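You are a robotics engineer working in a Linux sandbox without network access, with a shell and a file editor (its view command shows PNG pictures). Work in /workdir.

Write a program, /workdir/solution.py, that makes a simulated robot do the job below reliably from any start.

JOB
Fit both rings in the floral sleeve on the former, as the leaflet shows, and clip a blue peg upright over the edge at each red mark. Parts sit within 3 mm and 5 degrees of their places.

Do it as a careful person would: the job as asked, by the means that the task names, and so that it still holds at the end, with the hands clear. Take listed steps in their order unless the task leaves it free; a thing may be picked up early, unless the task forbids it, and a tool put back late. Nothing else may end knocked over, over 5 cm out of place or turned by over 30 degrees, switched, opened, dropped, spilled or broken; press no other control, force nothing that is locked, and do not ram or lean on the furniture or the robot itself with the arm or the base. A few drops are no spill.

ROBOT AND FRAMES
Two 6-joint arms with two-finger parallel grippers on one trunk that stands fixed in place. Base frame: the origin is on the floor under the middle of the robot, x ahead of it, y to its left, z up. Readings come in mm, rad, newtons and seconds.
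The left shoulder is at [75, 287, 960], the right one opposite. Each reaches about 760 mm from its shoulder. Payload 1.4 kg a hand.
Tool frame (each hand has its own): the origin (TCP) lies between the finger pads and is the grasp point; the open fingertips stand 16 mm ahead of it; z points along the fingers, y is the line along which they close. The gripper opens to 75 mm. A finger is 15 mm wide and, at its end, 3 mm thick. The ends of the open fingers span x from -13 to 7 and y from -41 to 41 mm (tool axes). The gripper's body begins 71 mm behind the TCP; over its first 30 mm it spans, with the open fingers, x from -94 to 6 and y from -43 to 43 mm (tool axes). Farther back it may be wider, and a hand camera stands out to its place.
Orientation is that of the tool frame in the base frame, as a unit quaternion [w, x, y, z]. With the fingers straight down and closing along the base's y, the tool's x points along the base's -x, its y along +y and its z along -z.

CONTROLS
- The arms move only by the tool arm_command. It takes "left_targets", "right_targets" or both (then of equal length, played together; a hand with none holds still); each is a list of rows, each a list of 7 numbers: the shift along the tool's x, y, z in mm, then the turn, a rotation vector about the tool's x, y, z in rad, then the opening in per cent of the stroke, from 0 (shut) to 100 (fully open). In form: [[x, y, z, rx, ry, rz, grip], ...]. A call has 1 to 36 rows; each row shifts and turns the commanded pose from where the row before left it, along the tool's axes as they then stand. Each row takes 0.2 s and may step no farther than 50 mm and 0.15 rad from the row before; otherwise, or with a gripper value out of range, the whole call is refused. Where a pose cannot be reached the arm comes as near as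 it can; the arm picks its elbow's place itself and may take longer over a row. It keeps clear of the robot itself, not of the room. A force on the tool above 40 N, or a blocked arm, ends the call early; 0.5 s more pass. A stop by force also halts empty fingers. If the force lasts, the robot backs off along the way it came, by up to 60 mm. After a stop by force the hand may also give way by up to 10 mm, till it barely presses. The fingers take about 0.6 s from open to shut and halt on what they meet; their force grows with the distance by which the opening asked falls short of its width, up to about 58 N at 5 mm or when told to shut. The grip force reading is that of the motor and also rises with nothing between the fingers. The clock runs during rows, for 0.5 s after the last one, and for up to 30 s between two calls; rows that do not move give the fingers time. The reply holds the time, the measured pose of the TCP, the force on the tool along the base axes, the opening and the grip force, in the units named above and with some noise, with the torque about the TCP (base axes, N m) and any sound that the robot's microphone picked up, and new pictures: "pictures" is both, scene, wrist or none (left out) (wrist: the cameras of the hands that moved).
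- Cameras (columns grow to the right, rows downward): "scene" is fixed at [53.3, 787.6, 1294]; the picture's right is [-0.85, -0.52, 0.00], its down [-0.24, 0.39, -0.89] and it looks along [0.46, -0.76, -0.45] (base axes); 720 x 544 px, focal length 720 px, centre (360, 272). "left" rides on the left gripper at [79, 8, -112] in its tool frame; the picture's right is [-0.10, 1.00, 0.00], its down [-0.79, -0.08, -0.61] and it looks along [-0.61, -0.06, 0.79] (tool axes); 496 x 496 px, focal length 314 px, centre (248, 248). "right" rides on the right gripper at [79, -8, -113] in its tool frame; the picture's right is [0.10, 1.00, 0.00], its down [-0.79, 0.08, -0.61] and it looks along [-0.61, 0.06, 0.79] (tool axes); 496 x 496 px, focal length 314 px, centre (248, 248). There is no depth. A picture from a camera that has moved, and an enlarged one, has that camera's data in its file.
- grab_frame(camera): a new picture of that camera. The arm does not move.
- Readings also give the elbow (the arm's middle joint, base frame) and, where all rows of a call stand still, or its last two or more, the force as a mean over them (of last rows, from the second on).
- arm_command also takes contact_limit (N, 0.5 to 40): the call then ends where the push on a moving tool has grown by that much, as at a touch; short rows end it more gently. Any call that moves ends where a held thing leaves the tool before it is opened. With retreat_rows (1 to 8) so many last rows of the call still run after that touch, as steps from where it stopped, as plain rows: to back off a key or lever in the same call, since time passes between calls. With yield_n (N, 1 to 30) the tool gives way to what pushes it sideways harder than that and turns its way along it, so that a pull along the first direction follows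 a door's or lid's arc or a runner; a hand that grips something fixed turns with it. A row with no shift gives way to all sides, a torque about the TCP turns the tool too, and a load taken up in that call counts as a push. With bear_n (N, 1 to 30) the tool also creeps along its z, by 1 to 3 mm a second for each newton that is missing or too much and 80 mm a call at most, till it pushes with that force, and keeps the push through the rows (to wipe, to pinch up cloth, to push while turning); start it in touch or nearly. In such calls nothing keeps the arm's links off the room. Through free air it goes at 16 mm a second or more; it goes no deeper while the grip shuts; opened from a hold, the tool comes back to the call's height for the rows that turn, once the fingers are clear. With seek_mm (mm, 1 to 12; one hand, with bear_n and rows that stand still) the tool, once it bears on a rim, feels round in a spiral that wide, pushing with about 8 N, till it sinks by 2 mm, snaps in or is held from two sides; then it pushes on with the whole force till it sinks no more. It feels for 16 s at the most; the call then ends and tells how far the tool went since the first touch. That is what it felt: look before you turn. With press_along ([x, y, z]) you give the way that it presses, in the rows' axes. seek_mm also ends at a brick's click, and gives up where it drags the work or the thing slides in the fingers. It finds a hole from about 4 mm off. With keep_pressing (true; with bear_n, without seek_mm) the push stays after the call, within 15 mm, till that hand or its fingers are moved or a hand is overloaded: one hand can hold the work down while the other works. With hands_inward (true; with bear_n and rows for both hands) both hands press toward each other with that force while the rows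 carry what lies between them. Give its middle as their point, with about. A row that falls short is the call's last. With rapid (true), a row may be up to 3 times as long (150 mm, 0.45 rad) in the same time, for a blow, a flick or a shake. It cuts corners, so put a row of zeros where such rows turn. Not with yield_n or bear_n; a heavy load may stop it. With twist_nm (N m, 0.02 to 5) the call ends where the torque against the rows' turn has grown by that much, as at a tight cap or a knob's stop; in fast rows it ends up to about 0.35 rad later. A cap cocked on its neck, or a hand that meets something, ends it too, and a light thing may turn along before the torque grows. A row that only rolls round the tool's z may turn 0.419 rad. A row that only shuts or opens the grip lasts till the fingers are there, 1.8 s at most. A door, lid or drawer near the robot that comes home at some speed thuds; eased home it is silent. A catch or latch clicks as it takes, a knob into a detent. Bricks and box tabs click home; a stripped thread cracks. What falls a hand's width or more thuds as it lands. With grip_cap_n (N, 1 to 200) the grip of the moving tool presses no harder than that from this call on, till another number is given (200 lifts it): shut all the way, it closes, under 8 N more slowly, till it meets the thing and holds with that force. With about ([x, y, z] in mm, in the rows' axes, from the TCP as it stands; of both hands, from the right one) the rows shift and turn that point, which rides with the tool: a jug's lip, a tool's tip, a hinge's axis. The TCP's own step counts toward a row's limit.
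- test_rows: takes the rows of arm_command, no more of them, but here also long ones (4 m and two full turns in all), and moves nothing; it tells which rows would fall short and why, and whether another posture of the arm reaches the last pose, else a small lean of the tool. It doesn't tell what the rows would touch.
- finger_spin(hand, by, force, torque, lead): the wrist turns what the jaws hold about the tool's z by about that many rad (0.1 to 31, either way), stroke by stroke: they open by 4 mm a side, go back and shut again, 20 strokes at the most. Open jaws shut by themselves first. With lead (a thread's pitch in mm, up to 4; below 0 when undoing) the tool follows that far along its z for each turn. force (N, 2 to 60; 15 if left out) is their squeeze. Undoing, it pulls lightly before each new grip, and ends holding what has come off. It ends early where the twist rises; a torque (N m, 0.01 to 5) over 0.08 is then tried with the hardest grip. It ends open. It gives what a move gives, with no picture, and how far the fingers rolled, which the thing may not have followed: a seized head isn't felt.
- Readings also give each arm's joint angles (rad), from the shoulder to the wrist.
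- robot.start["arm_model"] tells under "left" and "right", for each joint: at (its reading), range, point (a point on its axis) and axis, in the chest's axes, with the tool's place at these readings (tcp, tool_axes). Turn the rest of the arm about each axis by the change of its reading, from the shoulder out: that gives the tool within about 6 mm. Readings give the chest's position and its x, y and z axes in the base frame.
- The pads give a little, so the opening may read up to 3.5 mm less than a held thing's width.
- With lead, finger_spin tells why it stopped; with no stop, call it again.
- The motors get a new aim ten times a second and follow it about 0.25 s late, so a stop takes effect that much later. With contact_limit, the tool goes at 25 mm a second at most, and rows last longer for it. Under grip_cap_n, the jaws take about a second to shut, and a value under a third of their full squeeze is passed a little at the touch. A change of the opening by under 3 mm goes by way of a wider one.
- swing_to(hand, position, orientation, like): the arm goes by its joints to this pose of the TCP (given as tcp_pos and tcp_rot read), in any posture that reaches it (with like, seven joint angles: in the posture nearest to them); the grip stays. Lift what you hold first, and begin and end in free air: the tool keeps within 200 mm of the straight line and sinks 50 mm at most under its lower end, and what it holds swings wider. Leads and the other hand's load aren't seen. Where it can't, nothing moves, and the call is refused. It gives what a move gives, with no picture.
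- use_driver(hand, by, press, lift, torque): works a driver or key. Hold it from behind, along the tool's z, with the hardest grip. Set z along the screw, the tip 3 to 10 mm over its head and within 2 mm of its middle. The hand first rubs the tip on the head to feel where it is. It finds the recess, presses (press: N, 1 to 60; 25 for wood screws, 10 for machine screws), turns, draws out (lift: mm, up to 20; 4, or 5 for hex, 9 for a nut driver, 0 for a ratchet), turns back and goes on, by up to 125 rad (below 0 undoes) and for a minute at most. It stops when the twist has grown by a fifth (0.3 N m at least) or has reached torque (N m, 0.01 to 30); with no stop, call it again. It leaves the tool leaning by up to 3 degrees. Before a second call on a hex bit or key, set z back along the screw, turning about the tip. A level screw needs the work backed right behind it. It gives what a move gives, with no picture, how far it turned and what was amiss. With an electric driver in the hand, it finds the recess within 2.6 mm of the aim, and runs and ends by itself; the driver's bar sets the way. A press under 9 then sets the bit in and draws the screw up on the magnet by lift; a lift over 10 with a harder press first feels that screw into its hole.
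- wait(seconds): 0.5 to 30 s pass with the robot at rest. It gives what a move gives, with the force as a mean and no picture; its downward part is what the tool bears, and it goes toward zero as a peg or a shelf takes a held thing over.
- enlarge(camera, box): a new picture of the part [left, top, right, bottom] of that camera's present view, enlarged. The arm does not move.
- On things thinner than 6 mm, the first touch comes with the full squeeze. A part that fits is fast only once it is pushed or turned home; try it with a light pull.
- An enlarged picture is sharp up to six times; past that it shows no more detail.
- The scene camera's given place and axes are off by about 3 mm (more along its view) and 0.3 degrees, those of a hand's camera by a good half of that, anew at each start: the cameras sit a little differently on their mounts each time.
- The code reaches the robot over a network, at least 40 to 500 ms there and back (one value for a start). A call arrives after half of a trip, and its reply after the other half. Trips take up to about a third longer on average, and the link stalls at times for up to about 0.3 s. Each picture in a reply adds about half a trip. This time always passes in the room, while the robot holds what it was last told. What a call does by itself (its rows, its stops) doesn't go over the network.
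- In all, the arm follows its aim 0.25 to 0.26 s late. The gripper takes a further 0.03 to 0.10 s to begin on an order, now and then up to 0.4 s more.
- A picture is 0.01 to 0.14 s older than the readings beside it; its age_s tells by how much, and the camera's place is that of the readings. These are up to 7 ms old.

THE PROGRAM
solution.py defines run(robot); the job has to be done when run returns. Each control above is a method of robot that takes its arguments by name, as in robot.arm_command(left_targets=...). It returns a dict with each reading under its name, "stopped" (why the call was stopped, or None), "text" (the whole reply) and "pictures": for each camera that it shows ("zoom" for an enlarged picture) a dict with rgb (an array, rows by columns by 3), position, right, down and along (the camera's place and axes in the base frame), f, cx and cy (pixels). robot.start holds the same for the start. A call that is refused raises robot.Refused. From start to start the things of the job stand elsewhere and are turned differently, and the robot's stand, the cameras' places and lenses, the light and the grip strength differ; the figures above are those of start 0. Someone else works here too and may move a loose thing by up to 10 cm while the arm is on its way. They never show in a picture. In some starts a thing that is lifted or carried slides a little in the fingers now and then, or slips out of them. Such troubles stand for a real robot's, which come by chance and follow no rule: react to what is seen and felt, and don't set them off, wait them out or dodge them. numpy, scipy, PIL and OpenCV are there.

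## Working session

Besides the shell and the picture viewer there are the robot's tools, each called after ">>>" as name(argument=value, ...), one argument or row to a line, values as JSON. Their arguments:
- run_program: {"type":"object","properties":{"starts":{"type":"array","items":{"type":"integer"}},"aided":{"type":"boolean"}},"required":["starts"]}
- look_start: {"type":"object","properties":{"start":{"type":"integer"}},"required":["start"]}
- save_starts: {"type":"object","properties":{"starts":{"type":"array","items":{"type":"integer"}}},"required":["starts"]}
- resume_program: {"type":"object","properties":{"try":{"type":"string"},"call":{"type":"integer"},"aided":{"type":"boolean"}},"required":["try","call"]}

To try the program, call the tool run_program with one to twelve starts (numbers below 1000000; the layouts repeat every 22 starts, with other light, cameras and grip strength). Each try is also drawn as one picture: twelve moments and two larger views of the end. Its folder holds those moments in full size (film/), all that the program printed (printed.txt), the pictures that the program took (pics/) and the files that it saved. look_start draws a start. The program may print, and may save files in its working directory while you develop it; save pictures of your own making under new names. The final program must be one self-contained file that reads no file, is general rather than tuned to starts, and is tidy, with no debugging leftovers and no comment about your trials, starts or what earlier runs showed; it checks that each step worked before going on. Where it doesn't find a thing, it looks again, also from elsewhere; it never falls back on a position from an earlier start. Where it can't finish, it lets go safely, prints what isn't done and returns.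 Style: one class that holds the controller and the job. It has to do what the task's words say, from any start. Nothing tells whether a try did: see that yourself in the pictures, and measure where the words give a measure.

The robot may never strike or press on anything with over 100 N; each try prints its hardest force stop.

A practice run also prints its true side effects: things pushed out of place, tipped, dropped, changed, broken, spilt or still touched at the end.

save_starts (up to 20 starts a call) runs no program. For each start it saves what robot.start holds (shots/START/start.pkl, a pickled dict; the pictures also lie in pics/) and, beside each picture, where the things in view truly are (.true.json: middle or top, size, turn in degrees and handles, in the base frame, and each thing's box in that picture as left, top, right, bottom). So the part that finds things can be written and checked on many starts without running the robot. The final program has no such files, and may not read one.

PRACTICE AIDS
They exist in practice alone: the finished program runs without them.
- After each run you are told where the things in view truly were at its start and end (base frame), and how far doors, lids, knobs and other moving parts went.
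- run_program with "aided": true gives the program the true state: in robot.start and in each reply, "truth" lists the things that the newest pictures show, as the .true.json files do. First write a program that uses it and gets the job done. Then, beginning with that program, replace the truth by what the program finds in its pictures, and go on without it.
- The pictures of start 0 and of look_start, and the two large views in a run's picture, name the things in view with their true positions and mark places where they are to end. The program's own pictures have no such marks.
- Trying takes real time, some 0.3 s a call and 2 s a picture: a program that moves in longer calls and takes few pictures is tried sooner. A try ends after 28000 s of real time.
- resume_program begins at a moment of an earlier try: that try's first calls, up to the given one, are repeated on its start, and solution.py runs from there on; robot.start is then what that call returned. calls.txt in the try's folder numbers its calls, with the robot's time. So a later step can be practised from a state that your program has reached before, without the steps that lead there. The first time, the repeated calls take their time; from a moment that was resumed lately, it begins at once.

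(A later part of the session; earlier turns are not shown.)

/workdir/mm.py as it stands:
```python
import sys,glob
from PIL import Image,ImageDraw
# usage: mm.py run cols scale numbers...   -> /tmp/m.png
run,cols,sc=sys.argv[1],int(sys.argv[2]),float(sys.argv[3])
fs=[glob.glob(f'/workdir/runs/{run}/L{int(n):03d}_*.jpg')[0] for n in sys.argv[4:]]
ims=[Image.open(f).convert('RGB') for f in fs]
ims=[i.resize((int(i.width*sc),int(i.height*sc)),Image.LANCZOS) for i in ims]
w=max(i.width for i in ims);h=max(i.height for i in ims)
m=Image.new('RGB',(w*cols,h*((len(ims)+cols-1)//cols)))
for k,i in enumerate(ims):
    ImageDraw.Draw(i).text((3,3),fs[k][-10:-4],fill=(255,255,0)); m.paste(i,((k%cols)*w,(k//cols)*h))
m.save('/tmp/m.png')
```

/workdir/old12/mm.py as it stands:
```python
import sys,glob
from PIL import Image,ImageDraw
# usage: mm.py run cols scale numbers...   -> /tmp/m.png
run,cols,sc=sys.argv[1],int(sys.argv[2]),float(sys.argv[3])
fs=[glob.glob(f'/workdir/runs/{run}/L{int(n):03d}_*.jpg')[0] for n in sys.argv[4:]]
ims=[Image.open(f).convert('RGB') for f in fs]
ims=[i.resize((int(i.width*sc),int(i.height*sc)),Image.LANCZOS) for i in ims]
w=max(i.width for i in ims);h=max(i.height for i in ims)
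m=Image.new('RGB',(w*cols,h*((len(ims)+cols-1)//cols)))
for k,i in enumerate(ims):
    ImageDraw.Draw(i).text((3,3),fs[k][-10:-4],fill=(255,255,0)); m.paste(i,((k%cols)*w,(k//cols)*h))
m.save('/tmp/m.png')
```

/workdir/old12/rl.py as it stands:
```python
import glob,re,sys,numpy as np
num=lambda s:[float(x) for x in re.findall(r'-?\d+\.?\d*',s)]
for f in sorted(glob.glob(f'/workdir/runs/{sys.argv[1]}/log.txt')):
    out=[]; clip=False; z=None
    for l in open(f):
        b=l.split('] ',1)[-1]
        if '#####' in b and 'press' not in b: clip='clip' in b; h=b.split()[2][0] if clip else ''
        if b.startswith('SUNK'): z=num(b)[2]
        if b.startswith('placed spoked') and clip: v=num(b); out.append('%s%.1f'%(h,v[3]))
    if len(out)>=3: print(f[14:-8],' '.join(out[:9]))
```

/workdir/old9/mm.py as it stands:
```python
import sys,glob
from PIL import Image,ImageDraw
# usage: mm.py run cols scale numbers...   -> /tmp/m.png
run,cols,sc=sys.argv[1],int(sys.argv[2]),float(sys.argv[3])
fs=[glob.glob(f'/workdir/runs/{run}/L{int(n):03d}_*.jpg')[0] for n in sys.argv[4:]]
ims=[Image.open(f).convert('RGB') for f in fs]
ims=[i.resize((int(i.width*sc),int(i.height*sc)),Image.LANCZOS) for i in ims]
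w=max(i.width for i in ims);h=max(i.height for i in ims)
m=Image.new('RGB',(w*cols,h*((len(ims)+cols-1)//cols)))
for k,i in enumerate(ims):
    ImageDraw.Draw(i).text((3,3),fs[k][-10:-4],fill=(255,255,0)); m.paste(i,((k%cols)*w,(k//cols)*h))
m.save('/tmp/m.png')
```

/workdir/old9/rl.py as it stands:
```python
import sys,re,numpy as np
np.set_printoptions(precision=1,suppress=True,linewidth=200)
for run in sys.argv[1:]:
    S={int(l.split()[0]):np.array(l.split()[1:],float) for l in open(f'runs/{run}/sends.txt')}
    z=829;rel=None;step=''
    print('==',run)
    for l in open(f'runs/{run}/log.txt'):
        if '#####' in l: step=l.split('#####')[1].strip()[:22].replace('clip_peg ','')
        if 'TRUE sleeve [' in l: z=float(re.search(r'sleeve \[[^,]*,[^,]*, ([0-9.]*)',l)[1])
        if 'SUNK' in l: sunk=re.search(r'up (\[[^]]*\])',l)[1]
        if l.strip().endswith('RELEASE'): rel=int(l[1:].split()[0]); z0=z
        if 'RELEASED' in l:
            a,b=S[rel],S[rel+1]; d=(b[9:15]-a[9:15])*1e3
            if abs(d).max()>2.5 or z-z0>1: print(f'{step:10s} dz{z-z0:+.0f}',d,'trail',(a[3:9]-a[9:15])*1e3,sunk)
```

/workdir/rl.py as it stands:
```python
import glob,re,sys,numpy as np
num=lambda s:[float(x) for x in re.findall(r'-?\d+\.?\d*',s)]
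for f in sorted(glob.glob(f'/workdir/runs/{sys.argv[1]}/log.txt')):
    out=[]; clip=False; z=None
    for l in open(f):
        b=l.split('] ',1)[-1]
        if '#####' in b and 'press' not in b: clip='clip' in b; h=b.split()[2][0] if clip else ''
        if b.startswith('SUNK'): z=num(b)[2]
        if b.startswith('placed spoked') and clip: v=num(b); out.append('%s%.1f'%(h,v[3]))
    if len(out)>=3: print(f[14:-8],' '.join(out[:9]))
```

```bash
cd /workdir; python3 tm.py '053_start47' | cut -c1-200;  python3 tm.py '053_start52' | cut -c1-170; python3 tm.py '053_start45' | cut -c1-170; n=$(grep -n "clip_peg left 8" runs/053_start47/log.txt | head -1 | cut -d: -f1); sed -n "$n,\$p" runs/053_start47/log.txt | cut -c1-190 | head -75
```

```text
== 053_start47
  158 t230 s+0(+0.8) -2.5   .    .    .    .    .    .    .    .  peg4[-0.2 +0.1 +0.8|-1 -0] TROUBLE the sleeve has moved turn +0.6
  200 t305 s+1(+0.8) -0.5 -2.5   .    .    .    .    .    .    .  peg5[-0.4 +0.5 -0.2|-1 -1] turn hold +0.5
  227 t354 s+1(+1.2) -0.5 -2.5 -1.5   .    .    .    .    .    .  peg6[+0.2 -0.8 +0.2|-0 -0] +1.3 +0.5
  275 t436 s+1(-0.0) -0.5 -2.5 -0.5 -1.5   .    .    .    .    .  peg7[-1.5 -0.6 -2.9|+3 -1] turn hold +1.4 -0.5
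  310 t492 s+1(-0.0) -0.5 -2.5 -0.5 +0.5   .    .    .    .    .  peg7[-1.9 +0.7 +1.1|-2 -2] hold +1.4 +0.3
  428 t674 s+1(-0.0) +0.5 -0.5 +1.5 +1.5 -0.5   .    .    .    .  peg4[-1.1 +0.6 +2.4|-2 -1] turn turn hold -0.4 -0.0 +1.9 -0.6 +0.8 TROUBLE a peg did not stay on the edge TROUBLE the fingers missed t
  428 t674 s+1(-0.0) +0.5 -0.5 +1.5 +1.5 -0.5   .    .    .    .  peg5[-0.5 -0.3 +0.5|-2 -1]
  428 t674 s+1(-0.0) +0.5 -0.5 +1.5 +1.5 -0.5   .    .    .    .  peg6[-0.6 -2.6 +2.5|-1 -1]
  428 t674 s+1(-0.0) +0.5 -0.5 +1.5 +1.5 -0.5   .    .    .    .  peg7[+0.1 -0.6 +1.7|-2 -0]
  428 t674 s+1(-0.0) +0.5 -0.5 +1.5 +1.5 -0.5   .    .    .    .  peg8[-3.7 +0.8 -2.1|-6 -2]
       end s+1(-0.0) +0.5 -0.5 +1.5 +1.5 -0.5   .    .    .    .  
== 053_start52
  176 t210 s+0(+0.3) -4.5   .    .    .    .    .    .    .    .  peg4[-0.6 +0.4 -1.4|-1 -0] turn +1.3 +1.1 -0.5
  231 t289 s+0(+0.2) -3.5 -1.5   .    .    .    .    .    .    .  peg5[-0.3 +0.6 +0.5|-1 +0] turn -2.2 -1.7 -1.6 +0.7
  251 t318 s+0(+0.4) -3.5 -1.5 -0.5   .    .    .    .    .    .  peg6[-1.7 +1.4 +0.8|+0 -0] +0.5
  280 t349 s+0(-0.7) -3.5 -1.5 -2.5   .    .    .    .    .    .  peg6[-0.3 +0.5 -1.9|+0 +2] +1.2 -0.5
  329 t421 s+0(+0.4) -2.5 -1.5 -2.5 -1.5   .    .    .    .    .  peg7[-0.0 +0.7 +1.0|-0 -1] turn hold +0.9 +0.3
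  373 t490 s+1(+1.2) -1.5 -0.5 -1.5 -1.5 -0.5   .    .    .    .  peg8[-0.3 -0.6 +0.5|-1 +1] turn turn +1.0
  408 t543 s+1(+1.1) -1.5 -0.5 -1.5 -0.5 -0.5 -3.5   .    .    .  peg0[-0.1 +0.6 -2.1|-0 +2] hold -0.4
  448 t605 s+1(+1.4) -0.5 +0.5 -0.5 -0.5 -0.5 -2.5 -2.5   .    .  peg1[-0.3 +1.8 -1.9|+1 +1] turn hold -0.7
  480 t648 s+2(+1.3) +0.5 +1.5 -0.5 +0.5 +0.5 -2.5 +0.5   .    .  peg1[+0.3 -0.3 +2.1|-0 +1] hold -1.1 +1.1
  542 t742 s+3(+2.8) +1.5 +2.5 +0.5 +1.5 +2.5 -0.5 +2.5 -1.5   .  peg2[-0.2 -0.3 -0.8|-0 -1] turn turn -0.8 +2.3 -0.6
  607 t853 s+1(+0.3) -0.5 +2.5 +0.5 -0.5 +1.5 +0.5 +3.5 -0.5 -0.5 peg3[+0.1 +1.7 -0.4|-2 +1] hold -1.7 -0.0 PRESS
       end s+1(+0.3) -0.5 +2.5 +0.5 -0.5 +1.5 +0.5 +3.5 -0.5 +0.5  PRESS
== 053_start45
  212 t216 s+0(-0.5) -4.5   .    .    .    .    .    .    .    .  peg4[-0.0 +0.3 -1.8|-1 -0] turn +2.1 +1.8 -0.4
  249 t250 s+0(-0.9) -1.5   .    .    .    .    .    .    .    .  peg4[+0.4 +0.1 +1.3|-1 -0] -2.4 -1.4 +1.0
  292 t310 s+0(-0.2) -1.5 -1.5   .    .    .    .    .    .    .  peg5[-0.2 -0.2 +0.5|-1 +0] turn -0.7 +1.0
  332 t355 s+0(-0.9) -1.5 -1.5 -2.5   .    .    .    .    .    .  peg6[+0.8 -0.8 +0.2|-0 +0] -1.5 +1.4 +0.2
  370 t411 s+0(-0.5) -1.5 -1.5 -1.5 -0.5   .    .    .    .    .  peg7[+0.2 -0.5 +1.6|-0 -0] turn hold +0.2
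  418 t477 s+1(+1.1) -0.5 -0.5 -1.5 -0.5 +0.5   .    .    .    .  peg8[-0.6 -0.3 +1.5|+0 -0] turn turn +1.1
  469 t541 s+1(+0.7) -0.5 -0.5 -1.5 +0.5 +0.5 -2.5   .    .    .  peg0[+0.7 +1.6 +0.1|-0 +1] hold +1.3 -1.3 -0.3
  508 t597 s+1(+1.2) +0.5 +0.5 -0.5 +0.5 +0.5 -2.5 -1.5   .    .  peg1[+0.7 +1.0 +0.6|+0 +1] turn hold +0.1
  582 t692 s+2(+1.9) +1.5 +1.5 +0.5 +1.5 +1.5 -1.5 -0.5 -1.5   .  peg2[+0.7 +0.2 -1.1|-0 -1] turn turn +2.0 +1.2 -1.1
  622 t748 s+3(+2.5) +2.5 +2.5 +1.5 +2.5 +1.5 -1.5 -0.5 -1.5 -0.5 peg3[+1.3 -0.3 +0.1|-0 +1] hold -0.3
       end s+1(+0.6) +1.5 +1.5 +0.5 +0.5 +1.5 -0.5 +0.5 -0.5 -2.5  PRESS
[334 t534] ##### clip_peg left 8
[334 t534] fetch left 1 58.0 -85.0
[335 t534] TRUE sleeve [535.0, -109.0, 830.0] ring [ 535. -108.  889.] 4:+0.5 5:-1.5 6:-0.5 7:+0.5
[337 t540]   L107l sc0.74 [ 0.3 -0.1 -0.2][-0.   0.   0.1] board:197/0.92 1:77/0.94
[340 t544]    settled 2 [0.2 0.2 0.8] [0.  0.  0.1]
[341 t544] HEARD thud lift_peg rise follow play send
[341 t546] grip 6.0 49.5
[342 t546] TRUE sleeve [535.0, -109.0, 830.0] ring [ 535. -108.  889.] 4:+0.5 5:-1.5 6:-0.5 7:+0.5 8:+34.5
[342 t552] LEVERS 5:10.4 6:10.2 7:11.3 | bring_peg travel follow play
[343 t552] TRUE sleeve [535.0, -109.0, 830.0] ring [ 535. -108.  889.] 4:+0.5 5:-1.5 6:-0.5 7:+0.5 8:+33.5
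[344 t553]   L108l sc0.66 [-0.4 -0.5  1. ][-0.  -0.2 -0.1] former:33/0.82 sleeve:60/0.93 spoked:183/0.93 8:23/1.00 0:60/0.87 7:57/0.86 6:52/0.62
[344 t553]   L108l sc0.66 [ 0.6  0.3 -2. ][ 0.8 -0.6 -0.1] load:49/0.82
[345 t553]   L109r sc0.64 [ 0.3 -0.2 -0.1][0.1 0.  0. ] board:24/1.00 former:220/0.83 sleeve:162/0.84 spoked:332/0.82 8:35/0.69 0:17/0.94 7:37/0.49 6:80/0.95
[345 t553]   L109r sc0.76 [-0.1 -0.   0.2][ 0.   0.8 -1.5] load:52/0.94
[346 t553] TRUE sleeve [535.0, -109.0, 830.0] ring [ 535. -108.  889.] 4:+0.5 5:-1.5 6:-0.5 7:+0.5 8:+17.5
[347 t556] TRUE sleeve [535.0, -109.0, 830.0] ring [ 535. -108.  889.] 4:+0.5 5:-1.5 6:-0.5 7:+0.5 8:+22.5
[348 t557] TRUE sleeve [535.0, -109.0, 830.0] ring [ 535. -108.  889.] 4:+0.5 5:-1.5 6:-0.5 7:+0.5 8:+24.5
[349 t558] TRUE sleeve [535.0, -109.0, 830.0] ring [ 535. -108.  889.] 4:+0.5 5:-1.5 6:-0.5 7:+0.5 8:+21.5
[350 t560]    settled 4 [ 1.   0.7 -0.6] [-0.1 -0.1 -0.4]
[352 t562]   L110l sc0.65 [-0.2 -0.8 -0. ][ 0.  -0.  -0.1] former:61/0.84 sleeve:65/0.83 spoked:211/0.88 0:55/0.95 7:54/0.93 6:48/0.65
[352 t562]   L110l sc0.67 [ 0.1 -0.3  0. ][ 0.  -0.  -0.3] load:52/0.88
[353 t562]   L111r sc0.64 [-0.1 -0.3  0. ][-0.  0.  0.] board:24/1.00 former:218/0.83 sleeve:162/0.88 spoked:340/0.80 8:36/0.72 0:16/0.88 7:38/0.53 6:79/0.92
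[353 t562]   L111r sc0.75 [-0.1  0.1  0.1][-0.  -0.2 -0.1] load:52/0.92
[353 t562] peg error 22.0 [-2.02 -0.34  0.48] [-0.15  0.06 -0.05]
[354 t562] TRUE sleeve [535.0, -109.0, 830.0] ring [ 535. -108.  889.] 4:+0.5 5:-1.5 6:-0.5 7:+0.5 8:+20.5
[354 t564]    settled 1 [ 0.6 -0.4 -0. ] [-0.   0.2  0. ]
[356 t566]   L112r sc0.64 [-0.  -0.1  0.1][-0. -0.  0.] board:24/1.00 former:218/0.81 sleeve:161/0.90 spoked:340/0.81 8:36/0.69 0:17/0.88 7:40/0.47 6:77/0.90
[356 t566]   L112r sc0.77 [ 0.1  0.  -0. ][-0.  -0.1 -0.2] load:52/0.96
[356 t566] peg error 22.0 [-0.61  0.23 -0.4 ] [ 0.01 -0.15 -0.16]
[356 t566] ## hold down
[357 t570] LEVERS 4:10.2 6:10.2 7:11.3 | reach_over_edge travel follow play
[359 t571]   L113r sc0.57 [ 0.4  0.8 -0.1][ 0.1 -0.1 -0. ] board:36/1.00 sleeve:101/0.85 spoked:11/0.00 8:50/0.56 7:24/0.58 6:25/0.56
[359 t571]   L114r sc0.69 [-6.8 -1.2 -1.5][ 0.3 -0.1 -1. ] board:35/1.00 sleeve:103/0.88 8:50/0.84 0:11/1.00 7:24/0.83 6:18/0.72
[359 t571] WIDE
[359 t571] press place right 58.59 80.12 54.71 19.02
[359 t571]    settled 0 [-2.7 -1.   2.3] [-0.2 -0.5  0.9]
[360 t574]    settled 0 [-0.5  1.1 -3.7] [-0.1 -0.3 -0.1]
[361 t574] TRUE sleeve [535.0, -109.0, 830.0] ring [ 535. -108.  889.] 4:+0.5 5:-1.5 6:-0.5 7:+0.5 8:-1.5
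[361 t576] LEVERS 4:10.2 6:10.1 7:11.2 | seat_peg sink follow play
[361 t576] SUNK left ahead,side,up [ 1.6  0.8 -0.4] [ 1.1 -1.   0.2] spare 80 trail [ -1. -16.   2.   0.   6.   5.]
[362 t576] TRUE sleeve [535.0, -109.0, 830.0] ring [ 535. -108.  889.] 4:+0.5 5:-1.5 6:-0.5 7:+0.5 8:+26.5
[362 t578] LEVERS 4:10.3 5:10.4 7:11.2 | seat_peg rise follow play
[363 t578] TRUE sleeve [535.0, -109.0, 830.0] ring [ 535. -108.  889.] 4:+0.5 5:-1.5 6:-0.5 7:+0.5 8:+21.5
[363 t579] LEVERS 4:10.3 6:10.1 7:11.2 | seat_peg go follow play
[365 t581]   L115l sc0.66 [0.5 0.6 0.3][ 0.1 -0.1  0.1] former:61/0.84 sleeve:62/0.92 spoked:204/0.86 0:56/0.89 7:54/0.89 6:48/0.90
[365 t581]    settled 0 [0.1 1.2 0.1] [ 0.1  0.1 -0. ]
[366 t581] TRUE sleeve [535.0, -108.0, 830.0] ring [ 535. -108.  889.] 4:+0.5 5:-1.5 6:-0.5 7:+0.5 8:-1.5
[366 t584] LEVERS 4:10.2 6:10.1 7:11.2 | seat_peg sink follow play
[366 t584] SUNK left ahead,side,up [ 2.1  0.5 -0. ] [ 0.8 -0.7  0. ] spare 77 trail [  1. -17.   6.  -3.   8.   4.]
[367 t584] TRUE sleeve [535.0, -108.0, 830.0] ring [ 535. -108.  889.] 4:+0.5 5:-1.5 6:-0.5 7:+0.5 8:+27.5
[367 t586] LEVERS 4:10.1 5:10.3 7:11.2 | seat_peg rise follow play
[368 t586] TRUE sleeve [535.0, -108.0, 830.0] ring [ 535. -108.  889.] 4:+0.5 5:-1.5 6:-0.5 7:+0.5 8:+21.5
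[370 t588]   L116l sc0.69 [-0.3 -0.1  0.3][ 0.  -0.1  0.1] former:63/0.81 sleeve:63/0.95 spoked:198/0.89 0:66/0.94 7:56/0.89 6:48/0.88
[371 t588] TRUE sleeve [535.0, -108.0, 830.0] ring [ 535. -108.  889.] 4:+0.5 5:-1.5 6:-0.5 7:+0.5 8:+22.5
[371 t590] LEVERS 4:10.1 6:10.1 7:11.2 | poise_peg settle follow play
[371 t590]    settled 1 [-0.8  0.9 -1.4] [ 0.3 -0.1  0.3]
[372 t590] TRUE sleeve [535.0, -108.0, 830.0] ring [ 535. -108.  889.] 4:+0.5 5:-1.5 6:-0.5 7:+0.5 8:+0.5
[372 t592] LEVERS 4:10.2 6:10.1 7:11.2 | seat_peg sink follow play
[372 t592] SUNK left ahead,side,up [1.1 1.9 1.9] [ 1.2 -1.1  0.3] spare 82 trail [ -0. -12.   8. -14.   6.   3.]
[373 t592] TRUE sleeve [535.0, -109.0, 830.0] ring [ 535. -108.  889.] 4:+0.5 5:-1.5 6:+0.5 7:+0.5 8:+30.5
[373 t594] LEVERS 4:10.2 5:10.3 7:11.2 | seat_peg rise follow play
[374 t594] TRUE sleeve [535.0, -109.0, 830.0] ring [ 535. -108.  889.] 4:+0.5 5:-1.5 6:+0.5 7:+0.5 8:+20.5
[374 t595] LEVERS 4:10.2 6:10.0 7:11.2 | seat_peg go follow play
[376 t596]   L117l sc0.70 [-0.2  0.   0.3][ 0. -0.  0.] former:69/0.86 sleeve:65/0.94 spoked:203/0.89 0:63/0.97 7:56/0.95 6:46/0.91
[376 t596]    settled 0 [-0.6  0.1  0.8] [-0.2  0.3  0.1]
[377 t596] TRUE sleeve [535.0, -108.0, 830.0] ring [ 535. -108.  889.] 4:+0.5 5:-1.5 6:+0.5 7:+0.5 8:-1.5
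[377 t600] LEVERS 4:10.1 6:10.0 7:11.2 | seat_peg sink follow play
[377 t600] SUNK left ahead,side,up [ 1.8  0.3 -0.6] [ 0.8 -0.7  0.1] spare 78 trail [  1. -17.   6.  -3.   5.   4.]
[378 t600] TRUE sleeve [535.0, -109.0, 830.0] ring [ 535. -108.  889.] 4:+0.5 5:-1.5 6:+0.5 7:+0.5 8:+27.5
[378 t601] LEVERS 4:10.2 5:10.3 7:11.2 | seat_peg rise follow play
[379 t601] TRUE sleeve [535.0, -109.0, 830.0] ring [ 535. -108.  889.] 4:+0.5 5:-1.5 6:+0.5 7:+0.5 8:+22.5
[379 t602] LEVERS 4:10.2 6:10.0 7:11.2 | seat_peg go follow play
[381 t604]   L118l sc0.71 [0.  0.2 0.1][ 0. -0.  0.] former:58/0.86 sleeve:64/0.92 spoked:205/0.88 0:66/0.97 7:59/0.93 6:47/0.89
[381 t604]    settled 0 [ 0.5  0.7 -1.5] [-0.  -0.1 -0.1]
[382 t604] TRUE sleeve [535.0, -108.0, 830.0] ring [ 535. -108.  889.] 4:+0.5 5:-1.5 6:+0.5 7:+0.5 8:-0.5
```

```bash
cd /workdir && awk -F'[][ ]' '$2>=382 && $2<=405' runs/053_start47/log.txt | cut -c1-190 | head -48; ls runs/053_start47/ | grep "^L" | tail -22 | tr '\n' ' '
```

```text
[382 t604] TRUE sleeve [535.0, -108.0, 830.0] ring [ 535. -108.  889.] 4:+0.5 5:-1.5 6:+0.5 7:+0.5 8:-0.5
[382 t607] LEVERS 4:10.1 6:10.0 7:11.1 | seat_peg sink follow play
[382 t607] SUNK left ahead,side,up [1.2 1.  0.8] [ 0.8 -0.4 -0.2] spare 77 trail [  1. -17.  14. -18.   6.   1.]
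[383 t607] TRUE sleeve [535.0, -108.0, 830.0] ring [ 535. -108.  889.] 4:-0.5 5:-1.5 6:+0.5 7:+0.5 8:-0.5
[383 t609] LEVERS 4:10.4 6:10.2 7:11.4 | attempt clip_peg release_peg touch_edge
[383 t609] bearing right 3 3 [ 0.2 -1.7  0.3] F [0.5, -0.1, 2.8]
[384 t609] TRUE sleeve [535.0, -109.0, 830.0] ring [ 535. -108.  889.] 4:+0.5 5:-1.5 6:+0.5 7:+0.5 8:-0.5
[384 t613] LEVERS 4:10.9 6:9.7 7:10.6 8:12.6 | clip_peg release_peg let_go bear_down
[385 t616] LEVERS 4:10.7 6:9.8 7:10.5 8:12.3 | lift_off go follow play
[386 t619] LEVERS 5:10.4 6:9.7 7:10.5 8:12.2 | stand_by travel follow play
[387 t619] TRUE sleeve [535.0, -108.0, 830.0] ring [ 535. -108.  889.] 4:+0.5 5:-1.5 6:+0.5 7:+0.5 8:+0.5
[387 t620] LEVERS 5:10.3 6:9.7 7:10.6 8:12.0 | release_peg rise follow play
[388 t620] TRUE sleeve [535.0, -109.0, 830.0] ring [ 535. -108.  889.] 4:+0.5 5:-1.5 6:+0.5 7:+0.5 8:+0.5
[388 t622] LEVERS 5:10.2 6:9.6 7:10.5 8:12.0 | run attempt clip_peg find_rise
[389 t622]   L119r sc0.56 [-0.3  0.1  0.2][-0.  -0.1  0. ] board:122/0.98 former:310/0.87 2:553/0.59
[389 t622] shade moved [ 3.26 -0.81  0.35] [-0.77 -0.85 -0.  ] 0.59
[389 t622]   L120r sc0.67 [-0.1  0.1  0. ][ 0.  -0.1  0. ] board:122/0.97 former:312/0.86 sleeve:256/0.93 spoked:323/0.92 8:50/0.78 0:51/0.78 7:48/0.58 6:84/0.98 1:53/0.51
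[389 t622] refit 8 0.51 53 0.49 [0.87 0.62 1.8 ]
[389 t622] refit 8 0.51 53 0.43 [ 0.36 -0.33  2.45]
[390 t622]   L121l sc0.59 [-0.2 -0.5 -0.5][-0.   0.1 -0. ] former:60/0.85 sleeve:64/0.89 spoked:200/0.88 0:63/1.00 7:58/0.83 6:56/0.64 1:81/0.22
[390 t622]   L122l sc0.62 [-2.  -0.4 -0.8][ 0.  -0.1  0. ] former:66/0.80 sleeve:64/0.92 spoked:199/0.89 0:57/1.00 7:59/0.95 6:55/0.87 1:87/0.28
[390 t622] TROUBLE a peg did not stay on the edge
[395 t629]   L123l sc0.64 [-0.5 -0.6  0.5][-0.  -0.  -0.1] former:72/0.86 sleeve:68/0.91 spoked:208/0.87 8:2/1.00 0:57/0.98 7:58/0.93 6:47/0.87 1:68/0.32
[396 t629]   L124l sc0.67 [-0.2 -0.  -0. ][ 0. -0.  0.] former:72/0.89 sleeve:68/0.91 spoked:205/0.88 8:3/1.00 0:57/0.98 7:58/0.95 6:40/0.90 1:63/0.51
[397 t629] TRUE sleeve [535.0, -109.0, 830.0] ring [ 535. -108.  889.] 4:+0.5 5:-1.5 6:+0.5 7:+0.5 8:-0.5
[397 t632] LEVERS 5:10.2 6:9.6 7:10.5 8:11.9 | straddle_peg go follow play
[398 t634] LEVERS 5:10.2 6:9.6 7:10.5 8:11.8 | straddle_peg settle follow play
[399 t634] TRUE sleeve [535.0, -109.0, 830.0] ring [ 535. -108.  889.] 4:+0.5 5:-0.5 6:+0.5 7:+0.5 8:-0.5
[399 t635] LEVERS 5:10.2 6:9.6 7:10.5 8:11.7 | straddle_peg settle follow play
[400 t636] LEVERS 5:10.2 6:9.6 7:10.4 8:11.6 | straddle_peg settle follow play
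[401 t638] LEVERS 5:10.2 6:9.5 7:10.4 8:11.6 | straddle_peg settle follow play
[402 t639] LEVERS 5:10.2 6:9.5 7:10.4 8:11.5 | straddle_peg settle follow play
[402 t639]    settled 5 [ 6.9  3.5 -6.9] [ 1.5 -2.2  0.4]
[403 t639] TRUE sleeve [535.0, -108.0, 830.0] ring [ 535. -108.  889.] 4:+0.5 5:-0.5 6:+1.5 7:+1.5 8:-0.5
[403 t641] LEVERS 5:9.9 6:9.5 7:10.6 8:11.2 | lift_peg rise follow play
[403 t641] grip 0.0 38.8
[403 t641] TROUBLE the fingers missed the peg
[404 t642] LEVERS 5:9.9 6:9.5 7:10.6 8:11.1 | run attempt recover set_grip
L107_l.jpg L108_l.jpg L109_r.jpg L110_l.jpg L111_r.jpg L112_r.jpg L113_r.jpg L114_r.jpg L115_l.jpg L116_l.jpg L117_l.jpg L118_l.jpg L119_r.jpg L120_r.jpg L121_l.jpg L122_l.jpg L123_l.jpg L124_l.jpg L125_l.jpg L126_l.jpg L127_l.jpg L128_r.jpg 
```

```bash
cd /workdir && python3 mm.py 053_start47 3 1.0 111 118 120 121 124 128
```

```text
(no output)
```

View /tmp/m.png

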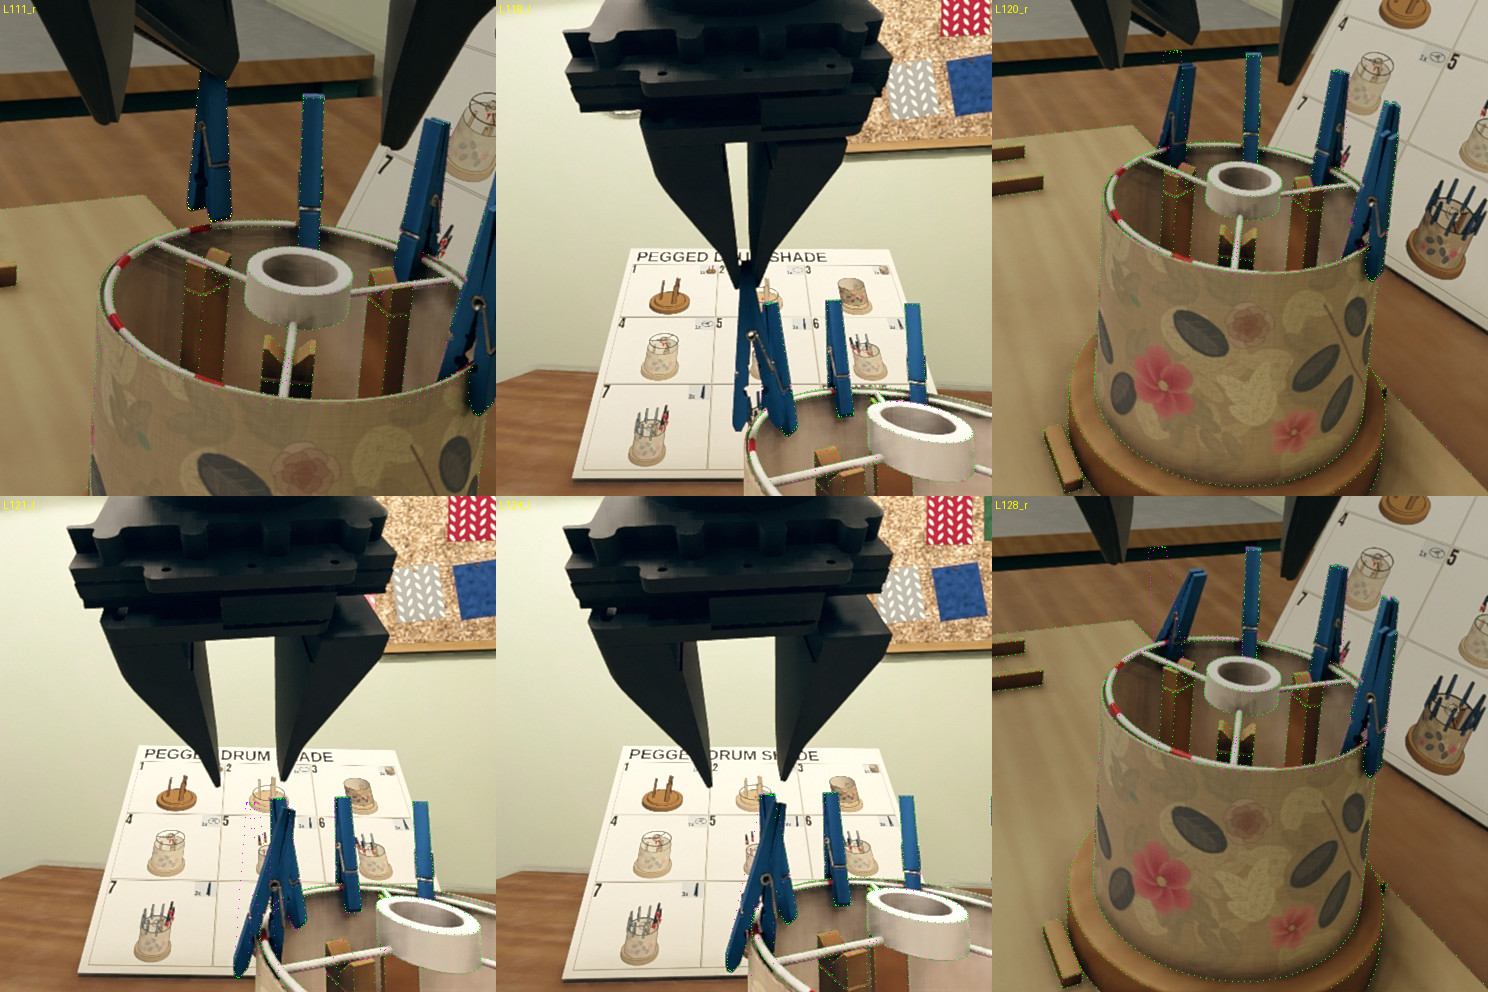

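```bash
cd /workdir && python3 rl.py '05[23]*'; grep -E "placed spoked|placed sleeve" runs/053_start47/log.txt | cut -c1-100; grep "TRUE" runs/053_start47/log.txt | awk '{print $1,$7,$(NF-5),$(NF-4),$(NF-3),$(NF-2),$(NF-1),$NF}' | head -0; grep "TRUE" runs/053_start47/log.txt | sed -E 's/(\[[0-9]+) t[0-9]+\] TRUE sleeve (\[[^]]*\]) ring (\[[^]]*\]).*/\1 \2 \3/' | awk '{k=$4" "$NF; if(k!=p) print; p=k}'; echo; grep -h "peg placed" runs/05[123]*/log.txt | sed -E 's/.*\] \[ *([-0-9.]+) +([-0-9.]+) +([-0-9.]+) *\].*/\2/' | sort -n | head -12 | tr '\n' ' '; for r in 31 38 45 52 62 57; do echo == $r; tail -9 runs/053_start$r/log.txt | cut -c1-100 | python3 -c "
import sys,re,numpy as np
for l in sys.stdin:
    v=[float(x) for x in re.findall(r'-?\d+\.?\d*',l.split('placed')[1])]
    if np.linalg.norm(v[1:4])>2.9 or np.hypot(*v[4:6])>4.9: print(l.strip())"; done
```

```text
052_start26 r0.7 l0.2 l0.2 r0.2 r0.2 l0.1 r0.2 r0.5 l0.7
052_start29 r0.4 l0.3 r0.2 r0.2 l0.4 r0.3 r0.3 l0.7 r0.6
052_start32 r0.7 l0.4 r0.3 r0.2 l0.3 r0.5 r0.6 l0.6 r0.5
052_start46 r0.5 l0.2 r0.2 r0.2 l0.3 r0.3 r0.6 l0.7 r0.3
053_start31 r0.5 r0.2 r0.1 r0.2 r0.5 r0.3 r0.5 r0.6 r0.4
053_start36 r0.4 r0.3 r0.0 r0.2 r0.3 r0.2 r0.4 r0.8 r0.4
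053_start38 r0.5 l0.3 r0.2 r0.3 l0.1 r0.1 r0.1 l0.6 r0.1
053_start44 r0.5 l0.4 r0.1 r0.1 l0.4 r0.2 r0.4 l0.8 r0.3
053_start45 r2.6 r0.3 r0.2 r0.2 r0.2 r0.3 r0.2 r0.3 r0.2
053_start47 r1.9 l0.1 r0.4 r0.9 r1.3 l2.3
053_start52 r0.5 r0.4 r0.2 r0.1 r0.1 r0.3 r0.3 r0.5 r0.6
053_start57 r0.3 l0.4 r0.1 r0.6 l0.3 l0.3 r0.2 r0.2 l0.6
053_start62 r0.3 r0.4 r0.2 r0.0 r0.2 r0.2 r0.3 r0.3 r0.2
053_start63 r0.2 l0.2 r0.3 r0.2 l0.2 r0.3 r0.4 l0.8 r0.5
[50 t71] placed sleeve [ -0.76 190.47 -22.  ] 0.0 321 0.95
[56 t81] placed sleeve [-63.09 184.97 -22.  ] 0.0 353 0.95
[85 t119] placed sleeve [-0.88 -0.08  0.5 ] 0.69 262 0.98
[124 t173] placed spoked [ 0.09 -0.07  0.38] 0.06 345 0.89
[136 t194] placed spoked [ 0.01 -0.21  0.28] 0.13 283 0.88
[136 t194] placed sleeve [0.28 1.1  0.41] 0.68 276 0.92
[158 t230] placed spoked [ 0.52 -0.15  0.77] 1.95 238 0.98
[158 t230] placed sleeve [ 0.55 -0.89  0.79] 0.39 135 0.82
[170 t253] placed spoked [ 0.03 -0.16  1.38] 1.36 359 0.92
[170 t253] placed sleeve [-0.3  -1.06  0.32] 0.32 288 0.96
[200 t305] placed spoked [-0.36  0.12  0.43] 0.06 197 0.86
[200 t305] placed sleeve [ 0.33 -1.    0.77] 0.34 71 0.85
[227 t354] placed spoked [ 0.04 -0.01  0.63] 0.39 232 0.96
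[227 t354] placed sleeve [0.55 0.2  1.16] 0.4 120 0.8
[237 t370] placed spoked [-0.22  0.27  0.51] 0.09 288 0.86
[237 t370] placed sleeve [-0.07  0.32  1.66] 0.31 246 0.94
[275 t436] placed spoked [0.2  0.78 0.84] 0.86 235 0.96
[275 t436] placed sleeve [ 0.38  0.67 -0.03] 0.59 106 0.89
[310 t492] placed spoked [-0.39  1.11  0.96] 1.3 229 0.93
[310 t492] placed sleeve [-0.33  1.26 -0.01] 0.76 99 0.86
[323 t512] placed spoked [0.17 1.1  0.99] 1.24 214 0.87
[323 t512] placed sleeve [-0.16  0.67  1.  ] 0.49 230 0.92
[334 t534] placed spoked [0.54 0.45 1.08] 1.06 315 0.85
[334 t534] placed sleeve [-0.47 -0.92  1.42] 0.38 248 0.9
[428 t674] placed sleeve [ 0.19 -0.34  0.42] 0.02 255 0.88
[428 t674] placed spoked [0.25 0.3  1.61] 2.34 340 0.89
[104 [534.0, -110.0, 829.0] [ 531. -110.  927.]
[108 [534.0, -110.0, 829.0] [ 532. -110.  904.]
[109 [534.0, -110.0, 829.0] [ 532. -113.  896.]
[110 [534.0, -110.0, 829.0] [ 533. -113.  899.]
[114 [534.0, -110.0, 829.0] [ 532. -111.  900.]
[118 [534.0, -109.0, 829.0] [ 534. -110.  889.]
[119 [534.0, -109.0, 829.0] [ 534. -110.  888.]
[153 [533.0, -108.0, 829.0] [ 532. -108.  889.]
[193 [534.0, -109.0, 830.0] [ 535. -108.  888.]
[268 [533.0, -110.0, 830.0] [ 533. -109.  889.]
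[269 [533.0, -109.0, 829.0] [ 533. -108.  889.]
[270 [533.0, -109.0, 830.0] [ 533. -108.  889.]

-3.55 -2.83 -2.7 -2.49 -2.36 -2.31 -1.96 -1.8 -1.75 -1.65 -1.46 -1.43 == 31
[540 t718] peg placed 3 [ 1.41  0.07 -3.92] [-2.51  1.08  2.4 ] 47 0.85
== 38
[547 t824] peg placed 1 [ 0.84  0.27 -2.89] [-0.44 -0.19  0.28] 67 0.85
== 45
[645 t784] peg placed 4 [0.67 1.69 2.43] [-0.07  0.6  -0.5 ] 47 0.89
== 52
[627 t888] peg placed 5 [-0.21  0.66  3.37] [-2.41 -0.04  4.04] 70 0.81
[627 t888] peg placed 1 [-0.48 -0.98  5.04] [-1.63  0.04 -5.74] 87 0.93
== 62
[558 t700] peg placed 3 [ 0.96 -0.73  0.42] [-5.24 -0.43  1.42] 41 0.93
== 57
[581 t789] peg placed 7 [-1.3  -0.27  2.61] [-1.33 -0.27  0.93] 68 0.69
[581 t789] peg placed 8 [-1.12  0.33 -4.56] [-1.44 -0.75 -1.07] 46 0.76
[581 t789] peg placed 1 [ 0.74  0.75 -4.84] [-1.6  -0.72  0.62] 67 0.91
```

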